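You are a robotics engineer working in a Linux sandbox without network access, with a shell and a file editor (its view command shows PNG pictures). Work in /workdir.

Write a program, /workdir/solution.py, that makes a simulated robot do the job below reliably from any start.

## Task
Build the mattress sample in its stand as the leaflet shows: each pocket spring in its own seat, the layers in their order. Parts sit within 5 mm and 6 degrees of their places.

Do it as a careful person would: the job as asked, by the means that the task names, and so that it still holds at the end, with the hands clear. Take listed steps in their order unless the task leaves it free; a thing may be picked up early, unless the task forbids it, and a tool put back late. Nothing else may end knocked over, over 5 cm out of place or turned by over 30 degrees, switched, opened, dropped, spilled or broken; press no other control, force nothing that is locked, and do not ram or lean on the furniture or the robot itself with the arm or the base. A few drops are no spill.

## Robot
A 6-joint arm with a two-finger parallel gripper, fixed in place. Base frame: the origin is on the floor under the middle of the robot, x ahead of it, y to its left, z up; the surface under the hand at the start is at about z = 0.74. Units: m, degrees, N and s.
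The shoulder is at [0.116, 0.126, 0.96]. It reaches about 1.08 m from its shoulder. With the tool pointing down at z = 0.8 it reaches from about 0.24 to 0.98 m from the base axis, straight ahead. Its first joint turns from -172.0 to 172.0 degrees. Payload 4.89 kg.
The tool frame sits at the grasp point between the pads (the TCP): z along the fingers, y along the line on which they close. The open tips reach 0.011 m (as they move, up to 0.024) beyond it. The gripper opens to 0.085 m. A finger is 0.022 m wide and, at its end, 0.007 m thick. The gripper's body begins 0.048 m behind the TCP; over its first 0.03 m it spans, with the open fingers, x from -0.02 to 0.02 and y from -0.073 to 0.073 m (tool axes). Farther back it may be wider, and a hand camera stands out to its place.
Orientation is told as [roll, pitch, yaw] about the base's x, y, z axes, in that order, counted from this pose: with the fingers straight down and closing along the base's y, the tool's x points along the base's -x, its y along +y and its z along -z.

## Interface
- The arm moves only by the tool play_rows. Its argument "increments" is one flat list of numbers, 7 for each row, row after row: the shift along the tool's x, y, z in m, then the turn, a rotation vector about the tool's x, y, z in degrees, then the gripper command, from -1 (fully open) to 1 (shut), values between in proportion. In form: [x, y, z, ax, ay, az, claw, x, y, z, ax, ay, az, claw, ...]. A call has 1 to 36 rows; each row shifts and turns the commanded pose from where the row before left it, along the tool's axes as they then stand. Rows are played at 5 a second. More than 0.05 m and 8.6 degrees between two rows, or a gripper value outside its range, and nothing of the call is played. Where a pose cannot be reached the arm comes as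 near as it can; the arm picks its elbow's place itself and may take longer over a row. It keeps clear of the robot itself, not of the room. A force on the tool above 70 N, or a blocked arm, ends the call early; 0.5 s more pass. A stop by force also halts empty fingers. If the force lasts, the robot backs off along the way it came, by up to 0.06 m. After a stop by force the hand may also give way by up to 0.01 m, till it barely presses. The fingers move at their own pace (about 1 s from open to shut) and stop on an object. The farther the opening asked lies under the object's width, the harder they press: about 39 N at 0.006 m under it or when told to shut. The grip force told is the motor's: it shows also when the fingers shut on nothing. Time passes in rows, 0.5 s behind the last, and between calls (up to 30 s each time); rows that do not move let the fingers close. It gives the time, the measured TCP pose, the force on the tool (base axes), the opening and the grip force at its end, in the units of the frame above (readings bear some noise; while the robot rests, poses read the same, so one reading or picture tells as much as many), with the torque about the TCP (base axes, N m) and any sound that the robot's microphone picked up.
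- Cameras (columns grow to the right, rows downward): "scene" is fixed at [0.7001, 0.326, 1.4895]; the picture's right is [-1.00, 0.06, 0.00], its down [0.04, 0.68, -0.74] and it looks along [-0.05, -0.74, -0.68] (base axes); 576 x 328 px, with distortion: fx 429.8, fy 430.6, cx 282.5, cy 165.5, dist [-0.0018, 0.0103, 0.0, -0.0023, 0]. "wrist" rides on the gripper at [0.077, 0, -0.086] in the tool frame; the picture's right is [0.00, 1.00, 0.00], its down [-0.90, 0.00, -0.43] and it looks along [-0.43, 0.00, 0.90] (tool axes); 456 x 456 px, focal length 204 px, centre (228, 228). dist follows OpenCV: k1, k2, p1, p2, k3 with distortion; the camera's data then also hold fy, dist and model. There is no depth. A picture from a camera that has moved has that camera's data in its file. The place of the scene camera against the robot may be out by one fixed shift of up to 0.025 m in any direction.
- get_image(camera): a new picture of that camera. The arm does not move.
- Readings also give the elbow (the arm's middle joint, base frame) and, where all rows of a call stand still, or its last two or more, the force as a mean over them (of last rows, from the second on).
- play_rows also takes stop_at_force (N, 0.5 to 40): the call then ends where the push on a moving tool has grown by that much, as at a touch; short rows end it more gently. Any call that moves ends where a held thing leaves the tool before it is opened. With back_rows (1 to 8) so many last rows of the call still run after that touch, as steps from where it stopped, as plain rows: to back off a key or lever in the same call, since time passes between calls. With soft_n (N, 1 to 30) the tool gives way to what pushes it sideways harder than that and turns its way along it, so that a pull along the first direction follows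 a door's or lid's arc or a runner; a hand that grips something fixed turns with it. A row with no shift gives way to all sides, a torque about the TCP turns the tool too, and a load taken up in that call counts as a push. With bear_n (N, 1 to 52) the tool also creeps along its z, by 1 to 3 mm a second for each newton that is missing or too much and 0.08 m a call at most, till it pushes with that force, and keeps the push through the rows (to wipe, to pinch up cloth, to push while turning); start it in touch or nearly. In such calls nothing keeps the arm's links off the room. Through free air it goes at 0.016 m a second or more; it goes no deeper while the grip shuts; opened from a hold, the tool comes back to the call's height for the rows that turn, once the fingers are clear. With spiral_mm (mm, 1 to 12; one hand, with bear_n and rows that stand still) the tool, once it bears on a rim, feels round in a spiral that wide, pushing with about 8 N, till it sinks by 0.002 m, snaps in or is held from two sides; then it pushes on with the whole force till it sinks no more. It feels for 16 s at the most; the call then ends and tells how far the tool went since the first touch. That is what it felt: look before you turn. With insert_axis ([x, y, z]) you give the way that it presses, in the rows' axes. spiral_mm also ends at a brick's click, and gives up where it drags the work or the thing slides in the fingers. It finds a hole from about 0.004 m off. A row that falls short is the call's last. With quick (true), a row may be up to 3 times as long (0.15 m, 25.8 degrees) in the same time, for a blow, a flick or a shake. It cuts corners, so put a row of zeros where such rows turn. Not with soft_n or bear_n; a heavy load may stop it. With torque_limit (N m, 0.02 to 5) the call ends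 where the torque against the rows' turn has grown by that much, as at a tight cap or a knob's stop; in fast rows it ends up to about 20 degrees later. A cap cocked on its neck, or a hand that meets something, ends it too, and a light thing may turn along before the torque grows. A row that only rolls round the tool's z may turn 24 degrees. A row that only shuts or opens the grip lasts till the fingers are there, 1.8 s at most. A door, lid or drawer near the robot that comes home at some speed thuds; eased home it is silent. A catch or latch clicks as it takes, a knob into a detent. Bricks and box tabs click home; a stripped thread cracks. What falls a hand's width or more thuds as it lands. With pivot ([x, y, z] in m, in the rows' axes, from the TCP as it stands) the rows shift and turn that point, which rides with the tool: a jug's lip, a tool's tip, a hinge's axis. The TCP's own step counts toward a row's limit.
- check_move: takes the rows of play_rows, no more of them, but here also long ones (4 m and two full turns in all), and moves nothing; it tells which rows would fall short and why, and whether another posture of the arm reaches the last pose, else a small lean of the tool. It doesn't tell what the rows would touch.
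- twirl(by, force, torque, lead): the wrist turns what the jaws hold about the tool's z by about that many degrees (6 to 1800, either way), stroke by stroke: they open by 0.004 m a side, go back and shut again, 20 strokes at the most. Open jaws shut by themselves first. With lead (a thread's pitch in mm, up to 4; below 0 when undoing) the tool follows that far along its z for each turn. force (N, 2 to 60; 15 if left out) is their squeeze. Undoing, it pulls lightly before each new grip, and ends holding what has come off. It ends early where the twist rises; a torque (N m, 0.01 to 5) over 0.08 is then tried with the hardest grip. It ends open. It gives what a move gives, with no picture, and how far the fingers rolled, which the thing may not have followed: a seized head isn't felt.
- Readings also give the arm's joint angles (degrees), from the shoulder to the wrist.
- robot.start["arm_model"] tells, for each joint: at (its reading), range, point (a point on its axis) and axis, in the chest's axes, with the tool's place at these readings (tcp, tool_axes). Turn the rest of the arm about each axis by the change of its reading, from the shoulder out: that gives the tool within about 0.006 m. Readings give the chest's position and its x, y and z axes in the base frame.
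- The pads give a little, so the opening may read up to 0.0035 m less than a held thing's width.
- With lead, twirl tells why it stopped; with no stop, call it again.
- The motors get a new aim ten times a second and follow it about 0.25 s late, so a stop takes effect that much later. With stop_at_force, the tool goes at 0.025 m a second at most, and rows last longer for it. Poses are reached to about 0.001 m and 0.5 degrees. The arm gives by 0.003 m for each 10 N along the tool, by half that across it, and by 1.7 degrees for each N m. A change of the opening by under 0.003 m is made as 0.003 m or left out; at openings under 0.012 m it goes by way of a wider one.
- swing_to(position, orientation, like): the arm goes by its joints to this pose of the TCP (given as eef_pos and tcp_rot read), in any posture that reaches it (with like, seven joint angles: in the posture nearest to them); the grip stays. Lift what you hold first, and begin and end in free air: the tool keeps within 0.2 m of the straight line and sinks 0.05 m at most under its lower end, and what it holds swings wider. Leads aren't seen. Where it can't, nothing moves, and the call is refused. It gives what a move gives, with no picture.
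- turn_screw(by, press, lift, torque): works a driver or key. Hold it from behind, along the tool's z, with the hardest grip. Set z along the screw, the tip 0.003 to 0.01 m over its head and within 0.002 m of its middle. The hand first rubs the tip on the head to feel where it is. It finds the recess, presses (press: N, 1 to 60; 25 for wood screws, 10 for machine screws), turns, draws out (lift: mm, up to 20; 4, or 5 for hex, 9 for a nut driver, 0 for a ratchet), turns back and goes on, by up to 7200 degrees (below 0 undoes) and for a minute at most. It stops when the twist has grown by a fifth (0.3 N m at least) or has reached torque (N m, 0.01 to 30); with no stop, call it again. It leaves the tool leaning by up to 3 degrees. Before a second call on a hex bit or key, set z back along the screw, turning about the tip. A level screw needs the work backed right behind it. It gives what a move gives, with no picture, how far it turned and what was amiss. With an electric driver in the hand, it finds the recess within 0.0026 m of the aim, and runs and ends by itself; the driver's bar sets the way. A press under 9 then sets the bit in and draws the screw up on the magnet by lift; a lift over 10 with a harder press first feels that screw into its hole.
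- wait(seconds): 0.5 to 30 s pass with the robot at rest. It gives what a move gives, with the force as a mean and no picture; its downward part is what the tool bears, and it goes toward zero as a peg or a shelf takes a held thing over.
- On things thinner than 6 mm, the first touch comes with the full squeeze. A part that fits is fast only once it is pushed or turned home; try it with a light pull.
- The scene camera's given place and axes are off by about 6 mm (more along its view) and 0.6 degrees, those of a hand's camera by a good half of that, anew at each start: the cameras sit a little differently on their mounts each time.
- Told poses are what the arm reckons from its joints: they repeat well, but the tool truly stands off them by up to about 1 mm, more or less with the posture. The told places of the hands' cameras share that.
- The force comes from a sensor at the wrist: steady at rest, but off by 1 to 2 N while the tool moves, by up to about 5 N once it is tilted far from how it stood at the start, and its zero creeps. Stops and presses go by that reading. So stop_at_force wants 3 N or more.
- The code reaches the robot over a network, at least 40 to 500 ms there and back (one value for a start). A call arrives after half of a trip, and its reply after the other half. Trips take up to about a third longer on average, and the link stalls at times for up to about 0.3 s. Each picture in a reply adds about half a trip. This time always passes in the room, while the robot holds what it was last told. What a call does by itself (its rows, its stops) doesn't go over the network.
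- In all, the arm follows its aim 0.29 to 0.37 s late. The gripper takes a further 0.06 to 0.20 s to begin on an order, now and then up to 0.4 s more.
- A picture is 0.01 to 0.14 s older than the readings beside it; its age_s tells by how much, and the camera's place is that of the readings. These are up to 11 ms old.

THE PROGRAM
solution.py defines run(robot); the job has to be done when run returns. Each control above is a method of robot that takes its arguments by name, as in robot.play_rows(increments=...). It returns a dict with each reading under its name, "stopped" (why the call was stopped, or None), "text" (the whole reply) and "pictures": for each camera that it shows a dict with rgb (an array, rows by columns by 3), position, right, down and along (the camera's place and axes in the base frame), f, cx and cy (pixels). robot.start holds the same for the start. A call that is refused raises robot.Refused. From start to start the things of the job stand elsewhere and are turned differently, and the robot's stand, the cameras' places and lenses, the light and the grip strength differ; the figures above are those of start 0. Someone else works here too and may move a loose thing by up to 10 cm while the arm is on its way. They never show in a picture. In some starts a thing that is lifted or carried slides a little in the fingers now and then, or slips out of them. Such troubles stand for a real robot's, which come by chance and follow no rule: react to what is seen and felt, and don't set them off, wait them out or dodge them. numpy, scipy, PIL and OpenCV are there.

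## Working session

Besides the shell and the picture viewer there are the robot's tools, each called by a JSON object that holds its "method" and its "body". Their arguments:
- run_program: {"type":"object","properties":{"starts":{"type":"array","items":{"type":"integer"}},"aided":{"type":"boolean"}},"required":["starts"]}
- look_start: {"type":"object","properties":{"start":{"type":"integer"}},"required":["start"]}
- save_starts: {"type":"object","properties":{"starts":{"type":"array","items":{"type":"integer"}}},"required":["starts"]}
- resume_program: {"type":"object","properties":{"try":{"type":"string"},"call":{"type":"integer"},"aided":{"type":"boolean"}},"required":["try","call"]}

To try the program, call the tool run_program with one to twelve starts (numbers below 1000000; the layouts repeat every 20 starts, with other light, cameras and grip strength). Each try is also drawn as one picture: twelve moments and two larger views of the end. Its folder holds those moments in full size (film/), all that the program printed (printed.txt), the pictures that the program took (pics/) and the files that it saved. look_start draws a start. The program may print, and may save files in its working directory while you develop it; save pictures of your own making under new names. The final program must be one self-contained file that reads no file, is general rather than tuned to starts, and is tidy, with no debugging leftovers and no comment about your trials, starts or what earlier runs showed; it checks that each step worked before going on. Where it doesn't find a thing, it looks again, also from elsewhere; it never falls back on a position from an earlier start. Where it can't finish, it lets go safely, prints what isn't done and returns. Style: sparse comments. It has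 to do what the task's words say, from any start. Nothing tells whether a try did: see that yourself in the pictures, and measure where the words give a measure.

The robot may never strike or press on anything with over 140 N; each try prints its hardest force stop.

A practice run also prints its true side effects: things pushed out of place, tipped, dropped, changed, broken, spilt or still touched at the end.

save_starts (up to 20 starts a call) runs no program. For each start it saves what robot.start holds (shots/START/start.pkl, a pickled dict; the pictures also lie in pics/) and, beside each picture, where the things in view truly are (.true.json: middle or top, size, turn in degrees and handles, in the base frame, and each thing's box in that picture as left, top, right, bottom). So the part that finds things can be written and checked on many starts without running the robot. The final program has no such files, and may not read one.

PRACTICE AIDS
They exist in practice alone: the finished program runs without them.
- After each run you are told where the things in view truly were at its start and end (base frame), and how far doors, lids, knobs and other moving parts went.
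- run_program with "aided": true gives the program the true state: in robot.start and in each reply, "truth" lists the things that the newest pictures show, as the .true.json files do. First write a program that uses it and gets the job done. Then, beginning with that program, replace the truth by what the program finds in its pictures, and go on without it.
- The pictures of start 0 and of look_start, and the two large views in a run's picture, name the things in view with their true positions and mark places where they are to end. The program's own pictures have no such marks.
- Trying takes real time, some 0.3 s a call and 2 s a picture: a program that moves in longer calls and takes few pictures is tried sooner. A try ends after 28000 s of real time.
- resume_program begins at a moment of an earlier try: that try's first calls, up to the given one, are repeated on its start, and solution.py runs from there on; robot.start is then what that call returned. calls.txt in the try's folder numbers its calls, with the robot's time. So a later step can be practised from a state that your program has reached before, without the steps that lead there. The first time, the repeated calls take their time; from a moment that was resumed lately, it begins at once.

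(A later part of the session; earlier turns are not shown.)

```bash
cd /workdir && cat src/a_shapes.py src/b_vision.py
```

```text
"""Builds the mattress sample: base foam, four pocket springs, felt, latex, quilted top.

Poses are 4x4 matrices in the base frame. Things are found by colour, measured by
fitting their outlines to wrist pictures, and moved along collision-checked paths.
"""
from copy import copy
from functools import lru_cache
from itertools import islice, product

import cv2
import numpy as np
from scipy.spatial.transform import Rotation

TABLE = 0.74
BOARD = 0.022
RIM = 0.182
SEATS = (-0.081, -0.027, 0.027, 0.081)
SEAT_DEPTH = 0.006
OPEN, READY, SHUT, POINTED = 0.085, 0.072, 0.032, 0.014
DOWN = np.diag([-1.0, 1.0, -1.0, 1.0])
STEP, HOLE, SEAM, RIDGE, CONTOUR = range(5)
UP = ([0, 0, 1], [0, 0, 1])


# ---------------------------------------------------------------- geometry

def pose(xyz=(0, 0, 0), yaw=0.0, pitch=0.0, roll=0.0):
    T = np.eye(4)
    T[:3, :3] = Rotation.from_euler("xyz", [roll, pitch, yaw], degrees=True).as_matrix()
    T[:3, 3] = xyz
    return T


def inverse(T):
    return np.linalg.inv(T)


def apply(T, points):
    return points @ np.swapaxes(T[..., :3, :3], -1, -2) + T[..., None, :3, 3]


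def shifted(T, by):
    T = T.copy()
    T[..., :3, 3] += by
    return T


def from_twist(twist):
    T = np.zeros(twist.shape[:-1] + (4, 4)) + np.eye(4)
    T[..., :3, :3] = Rotation.from_rotvec(twist[..., 3:]).as_matrix()
    T[..., :3, 3] = twist[..., :3]
    return T


def to_twist(T):
    return np.r_[T[:3, 3], Rotation.from_matrix(T[:3, :3]).as_rotvec()]


def raised(T, by):
    return shifted(T, (0, 0, by))


def unit(v):
    return v / np.maximum(np.linalg.norm(v, axis=-1, keepdims=True), 1e-9)


def wrap(angle):
    return (angle + 180) % 360 - 180


def heading(T):
    return np.degrees(np.arctan2(T[1, 0], T[0, 0]))


def tilt(T):
    return np.degrees(np.arccos(np.clip(T[2, 2], -1, 1)))


def apart(A, B):
    return np.linalg.norm(A[:3, 3] - B[:3, 3])


def turn_between(A, B):
    return np.degrees(np.arccos(np.clip(((A[:3, :3] * B[:3, :3]).sum() - 1) / 2, -1, 1)))


def between(a, b, count):
    """Poses on the straight way from a to b, without a."""
    share = np.arange(1, count + 1)[:, None] / count
    T = a @ from_twist(share * np.r_[0, 0, 0, to_twist(inverse(a) @ b)[3:]])
    T[:, :3, 3] = a[:3, 3] + share * (b - a)[:3, 3]
    return T


def grid(*axes):
    return np.stack(np.meshgrid(*axes, indexing="ij"), -1).reshape(-1, len(axes))


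def ring(radius, z, count, x=0.0, y=0.0):
    a = np.arange(count) * 2 * np.pi / count
    return np.c_[x + radius * np.cos(a), y + radius * np.sin(a), np.full(count, z)]


def ramp(v, low, high):
    return np.clip((v - low) / (high - low), 0, 1)


class Solid:
    """A box whose upright edges may be rounded."""

    def __init__(self, T, half, rounding=0.0):
        self.T, self.half, self.rounding = T, np.asarray(half, float), rounding
        self.extent = np.abs(T[:3, :3]) @ self.half

    @classmethod
    def between(cls, a, b, rounding=0.0):
        a, b = np.array(a), np.array(b)
        return cls(pose((a + b) / 2), np.abs(b - a) / 2, rounding)

    def moved(self, T):
        return Solid(T @ self.T, self.half, self.rounding)

    def distance(self, points):
        q = np.abs((points - self.T[:3, 3]) @ self.T[:3, :3]) - self.half
        x, y, z = q[..., 0] + self.rounding, q[..., 1] + self.rounding, q[..., 2]
        plan = np.hypot(np.maximum(x, 0), np.maximum(y, 0)) + np.minimum(np.maximum(x, y), 0) - self.rounding
        return np.hypot(np.maximum(plan, 0), np.maximum(z, 0)) + np.minimum(np.maximum(plan, z), 0)

    def depth(self, eye, rays):
        """Where rays from the eye enter the solid; infinite where they miss."""
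        origin = (eye - self.T[:3, 3]) @ self.T[:3, :3]
        along = rays @ self.T[:3, :3] + 1e-9
        half = self.half - [0.1 * self.rounding, 0.1 * self.rounding, 0]
        a, b = (-half - origin) / along, (half - origin) / along
        enter, leave = np.minimum(a, b).max(-1), np.maximum(a, b).min(-1)
        return np.where((enter < leave) & (leave > 0), enter, np.inf)

    def surface(self, step):
        axes = [np.linspace(-h, h, max(2, int(np.ceil(2 * h / step)) + 1)) for h in self.half]
        points = grid(*axes)
        points = points[(np.abs(points) > self.half - 1e-6).any(1)]
        if self.rounding:
            core = self.half[:2] - self.rounding
            centre = np.clip(points[:, :2], -core, core)
            out = points[:, :2] - centre
            points[:, :2] = centre + unit(out) * np.minimum(np.linalg.norm(out, axis=1), self.rounding)[:, None]
        return apply(self.T, points)


def clearance(points, solids, least=0.04):
    """The least distance from the points to the solids, where it lies under the given one."""
    points = points.reshape(-1, 3)
    low, high = points.min(0) - least, points.max(0) + least
    for solid in solids:
        centre = solid.T[:3, 3]
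        if (centre + solid.extent > low).all() and (centre - solid.extent < high).all():
            near = points[(np.abs(points - centre) < solid.extent + max(least, 0)).all(1)]
            least = solid.distance(near).min(initial=least)
    return least


# ---------------------------------------------------------------- shapes

def edge(a, b, faces, kind=STEP, step=0.007):
    """Samples of a straight edge: point, tangent, the two face normals, kind."""
    a, b = np.array(a, float), np.array(b, float)
    count = max(2, round(np.linalg.norm(b - a) / step))
    points = a + (np.arange(count)[:, None] + 0.5) / count * (b - a)
    return np.c_[points, np.tile(np.r_[unit(b - a), faces[0], faces[1], kind], (count, 1))]


def box_edges(half, centre=(0, 0, 0)):
    axes, rows = np.eye(3), []
    for k, s, t in product(range(3), (-1, 1), (-1, 1)):
        u, v = s * axes[(k + 1) % 3], t * axes[(k + 2) % 3]
        ends = centre + (u + v - axes[k]) * half, centre + (u + v + axes[k]) * half
        rows.append(edge(*ends, (u, v), step=(0.009, 0.004, 0.008)[k]))
    return np.vstack(rows)


def hole(x, y, z, radius, count):
    out = ring(1.0, 0.0, count)
    return np.c_[out * radius + [x, y, z], np.cross([0, 0, 1], out), np.tile([0, 0, 1, 0, 0, 1, HOLE], (count, 1))]


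class Faceted:
    round = False
    one_sided = False

    def __init__(self, edges, solids):
        self.edges, self.solids = edges, solids

    def outline(self, view, T):
        """Visible edge samples in the shape's frame: points, tangents, kinds."""
        e, eye = self.edges, apply(inverse(T), view.eye[None])[0]
        sight = unit(eye - e[:, :3])
        facing = np.sort([(sight * e[:, 6:9]).sum(1), (sight * e[:, 9:12]).sum(1)], axis=0)
        seen = (facing[1] > 0.05) & ((facing[0] < 0) | (e[:, 12] != CONTOUR))
        for solid in self.solids[1:]:
            seen &= solid.depth(eye, e[:, :3] - eye) > 0.97
        return e[seen, :3], e[seen, 3:6], e[seen, 12].astype(int)


class Layer(Faceted):
    width = 0.056

    def __init__(self, name, colour, height, marks=(), bevel=0.0008):
        self.name, self.colour, self.height, self.one_sided = name, colour, height, bool(marks)
        half = np.array([0.128, self.width / 2, height / 2])
        super().__init__(np.vstack([box_edges(half - [0, 0, bevel]), *marks]), [Solid(pose(), half)])
        self.hull = self.solids[0].surface(0.02)
        self.inside = grid(np.linspace(-0.118, 0.118, 9), (-0.019, 0.019), (height / 2 - 0.004,))
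        self.around = np.r_[grid(np.linspace(-0.11, 0.11, 5), (-0.043, 0.043), (0,)), grid((-0.143, 0.143), (-0.015, 0.015), (0,))]

    def squeezed(self, opening):
        """Soft layers narrow to the fingers' opening."""
        shape = copy(self)
        shape.edges = self.edges.copy()
        shape.edges[:, [1, 4]] *= min(opening / self.width, 1)
        return shape


class Spring:
    round = True
    one_sided = False
    width = 0.051
    height = 0.1

    def __init__(self, colour):
        self.name, self.colour = colour + " spring", colour
        self.solids = [Solid(pose(), (0.0255, 0.0255, 0.05), 0.0255)]
        levels = np.linspace(-0.0485, 0.0485, 9)
        profile = [(0.0257 - 0.0048 * (z / 0.05) ** 2, z) for z in levels] + [(0.0195, -0.05), (0.0195, 0.05)]
        self.skin = np.vstack([ring(r, z, 48) for r, z in profile])
        self.hull = self.skin[::4]
        self.inside = np.vstack([ring(0.014, z, 4) for z in (-0.038, -0.012, 0.015)] + [ring(0.014, 0.045, 6)])
        self.around = np.vstack([ring(0.036, z, 7) for z in (-0.02, 0.045)])

    def squeezed(self, opening):
        return self

    def outline(self, view, T):
        """The silhouette, sampled evenly in the picture."""
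        uv = view.project(apply(T, self.skin))[0].astype(np.float32)
        order = cv2.convexHull(uv, returnPoints=False)[:, 0]
        order = np.r_[order, order[0]]
        run = np.r_[0, np.cumsum(np.linalg.norm(np.diff(uv[order], axis=0), axis=1))]
        at = np.linspace(0, run[-1], 64, endpoint=False)
        points = np.stack([np.interp(at, run, c) for c in self.skin[order].T], 1)
        return points, unit(np.roll(points, -1, 0) - np.roll(points, 1, 0)), np.full(len(points), STEP)


def stand_shape():
    half = np.array([0.155, 0.055, BOARD / 2])
    edges = [box_edges(half - [0, 0, 0.0008], np.array([0, 0, BOARD / 2 + 0.0003]))]
    solids = [Solid(pose((0, 0, BOARD / 2)), half)]
    for s in (-1, 1):
        edges.append(edge((s * 0.132, -0.031, RIM), (s * 0.132, 0.031, RIM), UP, RIDGE, 0.004))
        edges += [edge((s * 0.121, t * 0.032, RIM), (s * 0.13, t * 0.032, RIM), UP, RIDGE, 0.003) for t in (-1, 1)]
        edges += [edge((s * x, t * 0.033, 0.06), (s * x, t * 0.033, RIM), ([s * side, 0, 0], [0, t, 0]), CONTOUR, 0.01)
                  for t in (-1, 1) for x, side in ((0.133, 1), (0.119, -1))]
        solids.append(Solid.between((s * 0.129, -0.033, BOARD), (s * 0.133, 0.033, RIM)))
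        solids += [Solid.between((s * 0.119, t * 0.029, BOARD), (s * 0.133, t * 0.033, RIM)) for t in (-1, 1)]
    shape = Faceted(np.vstack(edges), solids)
    shape.colour = "wood"
    shape.inside = np.r_[grid(np.linspace(-0.14, 0.14, 9), (-0.043, 0.043), (BOARD,)), grid((-0.06, 0, 0.06), (0,), (BOARD,))]
    shape.around = np.r_[grid(np.linspace(-0.13, 0.13, 5), (-0.08, 0.08), (BOARD,)), grid((-0.18, 0.18), (-0.03, 0.03), (BOARD,))]
    return shape


def leaflet_shape():
    """The sheet leans back from the middle of its lower edge, the origin."""
    lean = pose((0, 0, 0.005), roll=-30)
    front = lean[:3, :3] @ [0, -1, 0]
    corners = apply(lean, np.array([[-0.21, 0, 0], [0.21, 0, 0], [0.21, 0, 0.297], [-0.21, 0, 0.297]]))
    edges = [edge(corners[i - 1], corners[i], (front, front), step=0.015) for i in range(4)]
    shape = Faceted(np.vstack(edges), [Solid.between((-0.21, 0, 0), (0.21, 0.09, 0.297)).moved(lean)])
    shape.colour = "print"
    shape.inside = apply(lean, grid(np.linspace(-0.185, 0.185, 7), (0,), (0.03, 0.08, 0.15)))
    shape.around = np.r_[grid(np.linspace(-0.2, 0.2, 7), (-0.04,), (0,)), apply(lean, grid((-0.25, 0.25), (0,), (0.02, 0.05, 0.08)))]
    return shape


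FOAM = Layer("base foam", "slate", 0.024, [hole(x, 0, 0.012, 0.0237, 16) for x in SEATS])
FELT = Layer("felt pad", "green", 0.016)
LATEX = Layer("latex layer", "yellow", 0.024)
QUILT = Layer("quilted top", "white", 0.026, bevel=0.0038, marks=[
    edge((x - 0.036, -s * 0.0236, 0.01), (x + 0.036, s * 0.0236, 0.01), UP, SEAM, 0.012)
    for x in (-0.0853, 0, 0.0853) for s in (-1, 1)])
BLUE, WHITE = Spring("blue"), Spring("white")
STAND, LEAFLET = stand_shape(), leaflet_shape()


def tip_travel(opening):
    """How much further the fingertips reach than when fully open."""
    return np.sqrt(0.0572 ** 2 - (opening / 2 - 0.005) ** 2) - 0.0432


def hand_solids(opening):
    """The gripper, its camera and the last arm link in the tool frame."""
    y, out = opening / 2, tip_travel(opening)
    knuckle = max(0.0665, 0.0305 + y)
    solids = [Solid.between((-0.02, -0.036, -0.08), (0.02, 0.036, -0.05)),
              Solid.between((-0.039, -0.039, -0.29), (0.039, 0.039, -0.078), 0.039),
              Solid.between((-0.055, -0.019, -0.112), (-0.03, 0.019, -0.077)),
              Solid.between((0.035, -0.008, -0.128), (0.08, 0.008, -0.102)),
              Solid.between((0.066, -0.015, -0.118), (0.101, 0.015, -0.087))]
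    for s in (-1, 1):
        solids += [Solid.between((-0.011, s * y, -0.028 + out), (0.011, s * (y + 0.0075), 0.011 + out)),
                   Solid.between((-0.014, s * (y + 0.001), -0.04 + out), (0.014, s * (y + 0.016), -0.025 + out)),
                   Solid.between((-0.02, s * (y - 0.004), -0.06), (0.02, s * (y + 0.02), -0.031 + out)),
                   Solid.between((-0.014, s * y, -0.06), (0.014, s * (y + 0.031), -0.033 + out)),
                   Solid.between((-0.02, s * 0.02, -0.095), (0.02, s * knuckle, -0.053))]
    return solids


# ---------------------------------------------------------------- vision

FLAT = (0.03, 0.03, 0.0002, 0.03, 0.03, 10)
SNUG = (0.001, 0.001, 0.0002, 0.03, 0.03, 0.4)
LOOSE = (0.003, 0.003, 0.003, 2, 2, 2)
FREE = (0.01, 0.01, 0.01, 8, 8, 8)
SURE, GOOD, FAIR, POOR = 0.85, 0.75, 0.62, 0.5
VIVID = ("green", "yellow", "blue")
OUTLINE_BIAS = pose((0, -0.00045, -0.0002))
RANDOM = np.random.default_rng(0)


class View:
    COARSE = 3

    def __init__(self, picture, tool=None, opening=OPEN, mount=None):
        self.rgb = cv2.GaussianBlur(np.asarray(picture["rgb"], np.float32), (0, 0), 0.6)
        self.told = pose(picture["position"])
        axes = np.c_[picture["right"], picture["down"], picture["along"]]
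        self.told[:3, :3] = Rotation.from_matrix(axes).as_matrix()
        self.focal = np.array([picture["f"], picture.get("fy", picture["f"])])
        self.centre = np.array([picture["cx"], picture["cy"]]) - 0.5
        self.size = np.array(self.rgb.shape[1::-1])
        self.radial = picture.get("dist", (0, 0))[:2]
        self.tool = tool
        self.hand = [] if tool is None else [s.moved(tool) for s in hand_solids(opening)]
        self.grey, self.maps = np.median(self.rgb.reshape(-1, 3), 0), {}
        self.set_mount(np.eye(4) if mount is None else mount)
        self.hide([])

    def set_mount(self, mount):
        self.camera = self.told @ mount
        self.eye = self.camera[:3, 3]
        u, v = np.meshgrid(*[np.arange(0, n, self.COARSE) + 1.0 for n in self.size])
        self.rays = np.dstack([(np.dstack([u, v]) - self.centre) / self.focal, np.ones_like(u)]) @ self.camera[:3, :3].T
        self.depths = {}

    def project(self, points):
        q = (points - self.eye) @ self.camera[:3, :3]
        xy = q[..., :2] / np.maximum(q[..., 2:], 0.01)
        if any(self.radial):
            r2 = np.minimum((xy ** 2).sum(-1, keepdims=True), 1)
            xy = xy * (1 + self.radial[0] * r2 + self.radial[1] * r2 ** 2)
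        return xy * self.focal + self.centre, q[..., 2]

    def hide(self, solids):
        """Notes how far the camera sees before the hand or these solids block it."""
        reach = np.full(self.rays.shape[:2], 9, np.float32)
        for solid in self.hand + solids:
            if solid.distance(self.eye) > 0.012:
                if solid not in self.depths:
                    self.depths[solid] = solid.depth(self.eye, self.rays).astype(np.float32)
                reach = np.minimum(reach, self.depths[solid])
        self.reach = cv2.erode(reach, np.ones((3, 3), np.uint8))

    def sight(self, points):
        """The pixels of points, and whether each is in the open."""
        uv, depth = self.project(points)
        pixel = np.clip(np.rint(uv), 0, self.size - 1).astype(int)
        u, v = pixel[..., 0], pixel[..., 1]
        framed = ((uv > 3) & (uv < self.size - 4)).all(-1) & (depth > 0.02)
        return u, v, framed & (depth < self.reach[v // self.COARSE, u // self.COARSE] + 0.012)

    def balance(self, table_points):
        u, v, seen = self.sight(table_points)
        if seen.sum() > 20:
            self.grey, self.maps = np.median(self.rgb[v[seen], u[seen]], 0), {}

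    def map(self, colour):
        if colour not in self.maps:
            self.maps[colour] = self.likeness(colour).astype(np.float32)
        return self.maps[colour]

    def likeness(self, colour):
        """How well each pixel, taken against the table's grey, fits the colour."""
        rgb = np.log((cv2.GaussianBlur(self.rgb, (0, 0), 1.0) + 4) / (self.grey + 4))
        light, red, blue = rgb.mean(2), rgb[..., 0] - rgb[..., 1], rgb[..., 2] - rgb[..., 1]
        if colour == "blue":
            return ramp(blue - red, 0.25, 0.42)
        if colour == "green":
            return ramp(-red, 0.06, 0.14) * ramp(-blue, 0.02, 0.09)
        if colour == "yellow":
            return ramp(-blue - 2 * np.maximum(red, 0), 0.12, 0.28) * ramp(light, -0.9, -0.6) * ramp(red, -0.12, -0.06)
        if colour == "wood":
            return ramp(red, 0.08, 0.18) * ramp(red - blue, 0.2, 0.4) * ramp(red + 0.4 * blue, -0.05, 0.05)
        if colour == "slate":
            return ramp(-light, 0.12, 0.3) * ramp(blue, -0.01, 0.05) * ramp(red - blue, -0.35, -0.25)
        if colour == "print":
            detail = np.abs(rgb - cv2.GaussianBlur(rgb, (0, 0), 3)).mean(2)
            return ramp(cv2.GaussianBlur(np.minimum(detail, 0.03), (0, 0), 5), 0.008, 0.016)
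        bright = min(0.3, 0.9 * np.log(255 / self.grey.mean()))
        return ramp(light, 0.05 * bright, bright) * ramp(-np.hypot(red, blue), -0.16, -0.08)

    def find_edges(self, points, tangents, kinds, span, colour):
        """Offsets across an outline to the edges that the picture shows, with their strength."""
        uv = self.project(points)[0]
        along = unit(self.project(points + 0.0005 * tangents)[0] - uv)
        across = np.c_[-along[:, 1], along[:, 0]]
        steps = np.arange(-span - 1.5, span + 1.6, 0.5)
        line = uv[:, None] + steps[:, None] * across[:, None]
        profile = sum(cv2.remap(self.rgb, (line + k * along[:, None]).astype(np.float32), None, cv2.INTER_LINEAR,
                                borderMode=cv2.BORDER_REPLICATE) for k in (-1.5, 0, 1.5)) / 3
        level = profile.mean((1, 2))[:, None] + 40
        slope = profile[:, 3:-1] - profile[:, 1:-3]
        grey = profile.mean(2)
        dip = (grey[:, 4:] + grey[:, :-4]) / 2 - grey[:, 2:-2]
        contrast = np.sqrt((slope ** 2).mean(2))
        responses = (contrast, slope.mean(2), 2 * dip, -dip, contrast)
        response = np.maximum(np.choose(kinds[:, None], responses), 0) / level
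        left, mid, right = response[:, :-2], response[:, 1:-1], response[:, 2:]
        strength = ramp(mid, 0.005, 1) ** 0.5 * ((mid >= left) & (mid > right))
        if colour in VIVID:
            own = cv2.remap(self.map(colour), line.astype(np.float32), None, cv2.INTER_LINEAR, borderMode=cv2.BORDER_REPLICATE)
            strength *= 0.2 + np.abs(own[:, 6:] - own[:, :-6])
        offsets = steps[3:-3] + 0.25 * (left - right) / np.minimum(left - 2 * mid + right, -1e-9)
        best = np.arange(len(uv)), (strength * np.exp(-(steps[3:-3] / span) ** 2)).argmax(1)
        return across, np.clip(offsets[best], -span, span), ramp(mid[best], 0.008, 0.035) * (strength[best] > 0)


def edge_terms(shape, T, view, span):
    """Per open outline sample: offset in pixels, weight, derivatives by the shape's and the camera's pose, tangent."""
    local, tangents, kinds = shape.outline(view, T)
    seen = view.sight(apply(T, local))[2]
    if seen.sum() < 4:
        return np.zeros(0), np.zeros(0), np.zeros((0, 12)), np.zeros((0, 3))
    local, tangents, points = local[seen], tangents[seen], apply(T, local[seen])
    across, offset, weight = view.find_edges(points, tangents @ T[:3, :3].T, kinds[seen], span, shape.colour)
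    q = (points - view.eye) @ view.camera[:3, :3]
    g = np.c_[across * view.focal, -(across * view.focal * q[:, :2]).sum(1) / q[:, 2]] / q[:, 2:]
    own = g @ view.camera[:3, :3].T @ T[:3, :3]
    return offset, weight, np.c_[own, np.cross(local, own), -g, -np.cross(q, g)], tangents


def all_terms(shape, T, views, span):
    return [np.concatenate(column) for column in zip(*(edge_terms(shape, T, view, span) for view in views))]


def robust_step(terms, prior, drift, span):
    offset, weight, J, _ = terms
    step, scale, J = np.zeros(len(prior)), 0.3 + 0.5 * span, J[:, :len(prior)]
    for _ in range(4):
        w = weight / (1 + ((offset - J @ step) / scale) ** 2) ** 2
        step = np.linalg.solve((J.T * w) @ J + np.diag(prior), J.T @ (w * offset) - prior * drift)
    return step


def prior_of(spread):
    return 1 / np.r_[spread[:3], np.radians(spread[3:])] ** 2


def fit(shape, guess, views, spread, spans=(6, 4, 3, 2, 2)):
    """Refines a pose. spread: how far it may be off along (m) and about (degrees) its own axes."""
    T = guess
    for span in spans:
        step = robust_step(all_terms(shape, T, views, span), prior_of(spread), to_twist(inverse(guess) @ T), span)
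        T = T @ from_twist(step)
    return T


def support(shape, T, views):
    """How well the open outline lies on edges, lengthwise and crosswise alike; low where little of it shows."""
    offset, weight, _, tangents = all_terms(shape, T, views, 2)
    if not len(offset):
        return 0.0
    agree = weight * np.exp(-(offset / 1.4) ** 2)
    lengthwise = (np.abs(tangents[:, 0]) > 0.9) | shape.round
    shares = [agree[group].mean() for group in (lengthwise, ~lengthwise) if group.sum() >= 10] or [0.0]
    return np.prod(shares) ** (1 / len(shares)) * min(len(offset) / (0.25 * len(shape.outline(views[0], T)[0]) + 1), 1)


def exposure(shape, T, view):
    """The share of the outline that the view would show."""
    points = apply(T, shape.outline(view, T)[0])
    return view.sight(points)[2].sum() / max(len(points), 1)


def marking(shape, T, views):
    marks = copy(shape)
    marks.edges = shape.edges[shape.edges[:, 12] != STEP]
    offset, weight = all_terms(marks, T, views, 2)[:2]
    return (weight * np.exp(-(offset / 1.4) ** 2)).mean() if len(offset) > 15 else 0.25


def right_side(shape, T, views):
    """Turns a pose over where the marks of a one-sided layer show better so."""
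    return max(T, T @ pose(roll=180), key=lambda T: marking(shape, T, views)) if shape.one_sided else T


def calibrate(guess, views):
    """Fits the stand and the wrist camera's seat on its mount together."""
    T, mount = guess, np.eye(4)
    prior = np.r_[prior_of(FLAT), prior_of((0.003, 0.003, 0.004, 0.3, 0.3, 0.3))]
    for span in (12, 10, 8, 6, 4, 3, 2, 2):
        drift = np.r_[to_twist(inverse(guess) @ T), to_twist(mount)]
        step = robust_step(all_terms(STAND, T, views, span), prior, drift, span)
        T, mount = T @ from_twist(step[:6]), mount @ from_twist(step[6:])
        for view in views:
            view.set_mount(mount)
    return T, mount @ OUTLINE_BIAS


def coloured(points, views, colour):
    """Mean likeness of each row of points over the views that show them, and how many do."""
    total = count = 0
    for view in views:
        u, v, seen = view.sight(points)
        total, count = total + (view.map(colour)[v, u] * seen).sum(-1), count + seen.sum(-1)
    return total / np.maximum(count, 1), count / points.shape[-2]


def colour_merit(shape, poses, views):
    share, shown = coloured(apply(poses, shape.inside), views, shape.colour)
    return (share - 0.6 * coloured(apply(poses, shape.around), views, shape.colour)[0]) * np.minimum(shown / 0.6, 1)


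def propose(shape, views, centres, turns, spread, count=10):
    """Distinct poses near the given centres and turns that the colours fit best."""
    radius, least = (0.043, 0.15) if shape is STAND else (0.012, 0.5)
    share, shown = coloured(centres[:, None] + ring(radius, shape.inside[:, 2].mean(), 8), views, shape.colour)
    centres = centres[(share > least) & (shown > 0.5)]
    if not len(centres):
        return []
    picks = RANDOM.permutation(len(centres) * len(turns))[:60000]
    poses = shifted(turns[picks % len(turns)], centres[picks // len(turns)])
    poses = poses[np.argsort(-coloured(apply(poses, shape.inside[::3]), views, shape.colour)[0])[:12000]]
    merit = colour_merit(shape, poses, views)
    marks = apply(poses, shape.inside[[0, -1]].mean(0) + np.outer((-1, 1), np.ptp(shape.inside, axis=0) / 2))
    jitter = np.minimum(np.r_[spread[:3], np.radians(spread[3:])], [0.008] * 3 + [0.12] * 3)
    chosen = []
    while len(chosen) < count and merit.max() > 0.1:
        best = merit.argmax()
        merit[np.linalg.norm(marks - marks[best], axis=2).max(1) < 0.025] = 0
        T = poses[best]
        for scale in (1, 1, 0.6, 0.6, 0.3, 0.3):
            tries = T @ from_twist(RANDOM.normal(size=(150, 6)) * jitter * scale * (np.arange(150) > 0)[:, None])
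            T = tries[colour_merit(shape, tries, views).argmax()]
        chosen.append(T)
    return chosen


def rate(shape, T, views):
    return support(shape, T, views) * ramp(coloured(apply(T, shape.inside), views, shape.colour)[0], 0.1, 0.5)


def best_fit(shape, guesses, views, spread, plausible=lambda T: True):
    fitted = filter(plausible, (fit(shape, T, views, spread, (8, 6, 4, 3, 2, 2)) for T in guesses))
    return max(((rate(shape, T, views), T) for T in fitted), key=lambda c: c[0], default=(0, None))


def slid(T):
    """Guesses along a long shape's length, where its outline tells least."""
    return [T @ pose((x, 0, 0)) for x in np.arange(-3, 4) * 0.01]


def search(shape, views, centres, turns, spread, plausible=lambda T: True):
    """The rating and the pose of the best match for a shape."""
    guesses = propose(shape, views, centres, turns, spread)
    best = best_fit(shape, guesses, views, spread, plausible)
    if best[0] > 0.3 and not shape.round:
        best = max(best, best_fit(shape, slid(best[1]), views, spread, plausible), key=lambda c: c[0])
    shake = (0.008, 0.008, 0.008, 0.15, 0.15, 0) if shape.round else (0.006, 0.008, 0.008, 0.8, 0.03, 0.03)
    for guess in guesses[:5] if spread is FREE else ():
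        if best[0] < SURE:
            starts = np.array([guess, guess if best[1] is None else best[1]] * 8) @ from_twist(RANDOM.normal(size=(16, 6)) * shake)
            best = max(best, best_fit(shape, starts, views, spread, plausible), key=lambda c: c[0])
    return best


def spins(step, full=180, start=0.0, pitch=0.0):
    return np.array([pose(yaw=start + yaw, pitch=pitch) for yaw in np.arange(0, full, step)])


def patch(T, x, y, heights, step):
    """Points over the table within ranges x and y of a frame."""
    points = apply(T, grid(np.arange(*x, step), np.arange(*y, step), np.zeros(1)))
    return np.vstack([np.c_[points[:, :2], np.full(len(points), TABLE + h)] for h in heights])
```

```bash
cd /workdir && cat src/c_world.py src/d_arm.py
```

```text
# ---------------------------------------------------------------- what is where

class Thing:
    def __init__(self, shape):
        self.shape, self.last_seen = shape, None
        self.put(None)

    def put(self, T):
        self.pose = T
        self.solids = [] if T is None else [s.moved(T) for s in self.shape.solids]
        self.last_seen = self.last_seen if T is None else T


def levelled(shape, T):
    """The same pose with z up where the shape allows, and a spring's y level."""
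    if T[2, 2] < 0 and not shape.one_sided:
        T = T @ pose(roll=180)
    return T @ pose(yaw=np.degrees(np.arctan2(-T[2, 1], -T[2, 0]))) if shape.round else T


def aligned(shape, T, like):
    """The pose that means the same for the shape and is turned most like another."""
    if not shape.one_sided and T[:3, 2] @ like[:3, 2] < 0:
        T = T @ pose(roll=180)
    yaw = heading(inverse(T) @ like)
    return T @ pose(yaw=yaw if shape.round else 180 * round(yaw / 180))


def misfit(shape, T, place):
    """How far a part is from a place, in m and degrees."""
    return apart(T, place), turn_between(aligned(shape, T, place), place)


class World:
    STEPS = ((FOAM,), (WHITE, BLUE, BLUE, WHITE), (FELT,), (LATEX,), (QUILT,))
    AREA = ((-0.56, 0.62), (-0.35, 0.42))

    def __init__(self):
        self.stand, self.leaflet = Thing(STAND), Thing(LEAFLET)
        self.parts = [Thing(shape) for step in self.STEPS for shape in step]

    def solids(self, without=None):
        return [s for thing in (self.stand, self.leaflet, *self.parts) if thing is not without for s in thing.solids]

    def places(self):
        """For each step of the leaflet, the shapes and their poses in the stand."""
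        steps, level = [], BOARD
        for shapes in self.STEPS:
            frame, xs, height = self.stand.pose, (0,), shapes[0].height
            if shapes[0].round:
                xs, level, foam = SEATS, level - SEAT_DEPTH, self.holder(*steps[0][0])
                if foam:
                    frame = pose((*foam.pose[:2, 3], TABLE), heading(frame) + wrap(2 * (heading(foam.pose) - heading(frame))) / 2)
            steps.append([(shape, frame @ pose((x, 0, level + height / 2))) for shape, x in zip(shapes, xs)])
            level += height
        return steps

    def progress(self):
        """The parts that sit right, and the next step's free places as (step, index)."""
        seated = []
        for number, step in enumerate(self.places()):
            holders = [self.holder(*place) for place in step]
            seated += filter(None, holders)
            if not all(holders):
                return seated, [(number, i) for i, holder in enumerate(holders) if not holder]
        return seated, []

    def place(self, slot):
        return self.places()[slot[0]][slot[1]]

    def holder(self, shape, place):
        for part in self.parts:
            if part.shape is shape and part.pose is not None:
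                off, turn = misfit(shape, part.pose, place)
                if off < 0.0042 and turn < 4.5:
                    return part
        return None

    def in_stand(self, part):
        if part.pose is None:
            return False
        points = apply(inverse(self.stand.pose) @ part.pose, part.shape.hull)
        return bool((np.abs(points[:, :2]) < (0.135, 0.036)).all(1).any())

    def covered(self, part):
        """Whether another part lies on this one."""
        above = apply(part.pose, part.shape.hull * 0.8) + np.outer((0.012, 0.025), (0, 0, 1))[:, None]
        higher = [p for p in self.parts if p.pose is not None and p.pose[2, 3] > part.pose[2, 3] + 0.008]
        return clearance(above, [s for p in higher for s in p.solids]) < 0

    def lost(self):
        return [part for part in self.parts if part.pose is None]

    def prepare(self, views, thing):
        for view in views:
            view.hide(self.solids(without=thing))

    def balance(self, view):
        view.hide(self.solids())
        view.balance(patch(self.stand.pose, (-0.55, 0.55), (-0.25, 0.3), (0,), 0.012))

    def move_stand(self, T):
        T = T if T[:2, 1] @ T[:2, 3] > 0 else T @ pose(yaw=180)
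        if self.stand.pose is not None:
            change = T @ inverse(self.stand.pose)
            for part in filter(self.in_stand, self.parts):
                part.put(change @ part.pose)
        self.stand.put(T)

    def stand_stays(self, view):
        self.prepare([view], self.stand)
        T = fit(STAND, self.stand.pose, [view], SNUG, (2, 2))
        return exposure(STAND, T, view) < 0.25 or support(STAND, T, [view]) > POOR

    def track_stand(self, views):
        """Follows the stand in views from several sides; tells whether it was seen."""
        self.prepare(views, self.stand)
        T = fit(STAND, self.stand.pose, views, FLAT)
        rating = support(STAND, T, views)
        if rating < GOOD:
            found = search(STAND, views, patch(T, (-0.15, 0.15), (-0.15, 0.15), (0,), 0.008), spins(4), FLAT)
            rating, T = max((rating - 0.05, T), found, key=lambda c: c[0])
        if rating > FAIR:
            self.move_stand(T)
        return rating > FAIR

    def find_leaflet(self, views):
        self.prepare(views, self.leaflet)
        behind = patch(self.stand.pose, (-0.35, 0.35), (0.12, 0.45), (0,), 0.015)
        rating, T = search(LEAFLET, views, behind, spins(5, 61, heading(self.stand.pose) - 30), FLAT)
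        if rating > POOR:
            self.leaflet.put(T)

    def resting(self, part):
        """The part's pose set exactly level, if it stands on the table or in its place, and its play there."""
        if tilt(part.pose) < 4 and abs(part.pose[2, 3] - TABLE - part.shape.height / 2) < 0.004:
            return pose((*part.pose[:2, 3], TABLE + part.shape.height / 2), heading(part.pose)), FLAT
        for shape, place in sum(self.places(), []):
            if self.holder(shape, place) is part:
                return pose((*part.pose[:2, 3], place[2, 3]), heading(part.pose)), SNUG
        return part.pose, LOOSE

    def track(self, part, views):
        """Checks a part at its known pose; tells whether it is there, or None where too little shows."""
        self.prepare(views, part)
        shape, (guess, play) = part.shape, self.resting(part)
        views = [view for view in views if exposure(shape, guess, view) >= 0.45]
        if not views or self.covered(part):
            return None
        T = fit(shape, guess, views, play, (2, 2) if play is SNUG else (6, 4, 3, 2, 2))
        rating = support(shape, T, views)
        if rating < GOOD:
            free = fit(shape, guess, views, LOOSE)
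            rating, T = max((rating, T), (support(shape, free, views) - 0.15, free), key=lambda c: c[0])
        if rating < (POOR if play is SNUG else FAIR) or not self.plausible(part, T):
            return False
        part.put(levelled(shape, T))
        return True

    def take_stock(self, views):
        """Checks the known things in views from several sides, and searches them for the others."""
        if self.leaflet.pose is None:
            self.find_leaflet(views)
        inside = list(filter(self.in_stand, self.parts[::-1]))
        for part in self.parts:
            if part not in inside and part.pose is not None and self.track(part, views) is False:
                part.put(None)
        for part in sorted(self.lost(), key=lambda p: (p.shape.colour == "white", p.shape.round)):
            part.put(self.find(part, views, POOR))
        for part in inside:
            if self.track(part, views) is False:
                # A missing part may lie on this one and hide it.
                T = self.find(part, views, FAIR if self.lost() else POOR)
                part.put(part.pose if T is None and self.lost() else T)

    def bearers(self, part):
        return [s for s in self.solids(without=part) if s not in self.leaflet.solids]

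    def plausible(self, part, T):
        """Parts stay in the work area, and neither float nor sink into the table or each other."""
        (left, right), (front, back) = self.AREA
        x, y = (inverse(self.stand.pose) @ T)[:2, 3]
        points = apply(T, np.r_[part.shape.hull, 0.1 * part.shape.hull[::5]])
        height = points[:, 2].min() - TABLE
        return (left < x < right and front < y < back and height > -0.005 and clearance(points, self.solids(without=part)) > -0.009
                and min(height, clearance(points, self.bearers(part))) < 0.008)

    def find(self, part, views, least):
        """Looks for a part where it last was, then all over: standing as usual first, then in any attitude."""
        self.prepare(views, part)
        shape, plausible = part.shape, lambda T: self.plausible(part, T)
        area = patch(self.stand.pose, *self.AREA, (0,), 0.008)
        space = np.vstack([area[RANDOM.random(len(area)) < 0.5] + [0, 0, h] for h in np.arange(0.012, 0.24, 0.009)])
        space = space[np.min([space[:, 2] - TABLE] + [s.distance(space) for s in self.bearers(part)], axis=0) < 0.06]
        turns = from_twist(np.c_[np.zeros((3000, 3)), Rotation.random(3000, random_state=0).as_rotvec()])
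        if shape.round:
            usual, fallen = (spins(180), FLAT), (spins(8, pitch=90), (0.0005, 0.02, 0.02, 10, 2, 0.1))
        else:
            usual, fallen = (spins(4), FLAT), (spins(4) @ pose(roll=90), (0.03, 0.0005, 0.03, 1, 10, 0.03))
        stages = [(0, area + [0, 0, shape.height / 2], *usual), (0.05, area + [0, 0, shape.width / 2], *fallen)]
        best = (0, None)
        if part.last_seen is not None:
            best = best_fit(shape, [part.last_seen], views, LOOSE, plausible)
            rolls = shifted(part.last_seen, -part.last_seen[:3, 3]) @ from_twist(RANDOM.normal(size=(300, 6)) * (0, 0, 0, 2, 0.1, 0.1))
            near = space[np.linalg.norm((space - part.last_seen[:3, 3])[:, :2], axis=1) < 0.12]
            stages.append((0.12, near, turns if shape.round else rolls, FREE))
        for doubt, *where in stages + [(0.12, space, turns, FREE)]:
            rating, T = search(shape, views, *where, plausible)
            best = max(best, (rating - doubt, T), key=lambda c: c[0])
            if best[0] > SURE - doubt:
                break
        return levelled(shape, right_side(shape, best[1], views)) if best[0] > least else None


# ---------------------------------------------------------------- the arm

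class Trouble(Exception):
    """A step did not work; the job takes stock and tries again."""


@lru_cache(maxsize=None)
def hand_points(opening, step):
    return np.vstack([s.surface(step) for s in hand_solids(opening)])


class Arm:
    UPPER, FOREARM, SIDE, WRIST, HAND = 0.425, 0.392, 0.134, 0.1, 0.242
    # The first joint's limit beside the robot's mast, by the upper arm's lean.
    MAST = ((26, 35, 40, 46, 61), (-107, -112, -115, -121, -145))

    def __init__(self, robot):
        self.robot = robot
        self.base = np.add(robot.start["chest position"], robot.start["arm_model"]["point"][0])
        self.body = Solid.between((-0.15, -0.17, 0.5), (0.2, 0.17, 1.1))
        self.asked = OPEN
        self.read(robot.start)
        self.aim = self.tool

    def read(self, reply):
        roll, pitch, yaw = reply["tcp_rot"]
        self.tool = pose(reply["eef_pos"], yaw, pitch, roll) @ DOWN
        self.opening, self.squeeze = reply["width"], reply["grasp_force"]
        self.stopped = reply["stopped"]

    def posture(self, tools):
        """For tool poses: the margin to the arm's limits in degrees, the last joint, and points along the links."""
        along = tools[:, :3, 2]
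        wrist = tools[:, :3, 3] - self.HAND * along - self.base
        radius = np.maximum(np.hypot(wrist[:, 0], wrist[:, 1]), 0.2)
        turn = np.arctan2(wrist[:, 1], wrist[:, 0]) - np.arcsin(self.SIDE / radius)
        out = np.c_[np.cos(turn), np.sin(turn), 0 * turn]
        left = np.cross([0, 0, 1], out)
        axis = unit(np.cross(along, left))
        end = wrist - self.WRIST * axis - self.SIDE * left
        span = np.linalg.norm(end, axis=1)
        rise = np.arccos(np.clip((self.UPPER ** 2 + span ** 2 - self.FOREARM ** 2) / (2 * self.UPPER * span), -1, 1))
        lean = np.arctan2((end * out).sum(1), end[:, 2]) - rise
        roll = np.degrees(np.arctan2((np.cross(tools[:, :3, 0], axis) * along).sum(1), -(axis * tools[:, :3, 0]).sum(1)))
        margin = np.min([np.degrees(turn) - np.interp(np.degrees(lean), *self.MAST), 2 * np.degrees(rise) - 12,
                         172 - np.abs(roll), 200 * (radius - 0.3)], axis=0)
        elbow = self.UPPER * (np.sin(lean)[:, None] * out + np.cos(lean)[:, None] * [0, 0, 1])
        links = [wrist - 0.5 * self.WRIST * axis, end + self.SIDE * left, end + 0.06 * left, end, (2 * end + elbow) / 3]
        return margin, roll, np.stack(links, 1) + self.base

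    def rows(self, path, openings=None):
        steps = inverse(np.concatenate([self.aim[None], path[:-1]])) @ path
        turns = Rotation.from_matrix(steps[:, :3, :3]).as_rotvec(degrees=True)
        openings = np.full(len(path), self.asked) if openings is None else openings
        return np.c_[steps[:, :3, 3], turns, 1 - 2 * openings / OPEN]

    def agrees(self, path):
        """Whether the robot's own check lets the path pass."""
        coarse = path[np.unique(np.linspace(0, len(path) - 1, 30).round().astype(int))]
        try:
            return "fall short" not in self.robot.check_move(increments=self.rows(coarse).ravel().tolist())["text"]
        except self.robot.Refused:
            return False

    def follow(self, path, **options):
        """Plays a path; ends early, with self.stopped set, at a touch or a slip."""
        rows = self.rows(np.concatenate([path, path[-1:]]))
        for start in range(0, len(rows), 36):
            reply = self.robot.play_rows(increments=rows[start:start + 36].ravel().tolist(), **options)
            self.read(reply)
            self.aim = self.tool.copy()
            if turn_between(path[-1], self.tool) < 0.6:
                # The reading lags small turns, so rows count mostly from the commanded orientation.
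                self.aim[:3, :3] = between(path[-1], self.tool, 4)[0, :3, :3]
            if self.stopped:
                return
            if "out of reach" in reply["text"]:
                raise Trouble("a pose was out of reach")

    def go(self, goal, step=0.025, **options):
        count = int(max(apart(self.tool, goal) / step, turn_between(self.tool, goal) / 5)) + 1
        self.follow(between(self.aim, goal, count), **options)

    def feel(self, goal, force):
        """Goes slowly, and tells whether a touch ended the move."""
        self.go(goal, 0.005, stop_at_force=force)
        return bool(self.stopped)

    def grip(self, opening):
        self.asked = opening
        self.follow(self.aim[None])

    def let_go(self):
        """Opens slowly, since a soft part springs back and can catch on fingers that leave fast."""
        self.asked = READY
        openings = np.r_[np.arange(SHUT + 0.003, 0.06, 0.003), 0.066, [READY] * 4]
        self.read(self.robot.play_rows(increments=self.rows(np.array([self.aim] * len(openings)), openings).ravel().tolist()))
        self.aim[:3, 3] = self.tool[:3, 3]

    def holds(self):
        """Soft parts push back only weakly, so a low reading is taken again."""
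        if self.squeeze < 1:
            self.squeeze = self.robot.wait(seconds=0.5)["grasp_force"]
        return self.squeeze >= 1

    def picture(self, camera):
        return self.robot.get_image(camera=camera)["pictures"][camera]
```

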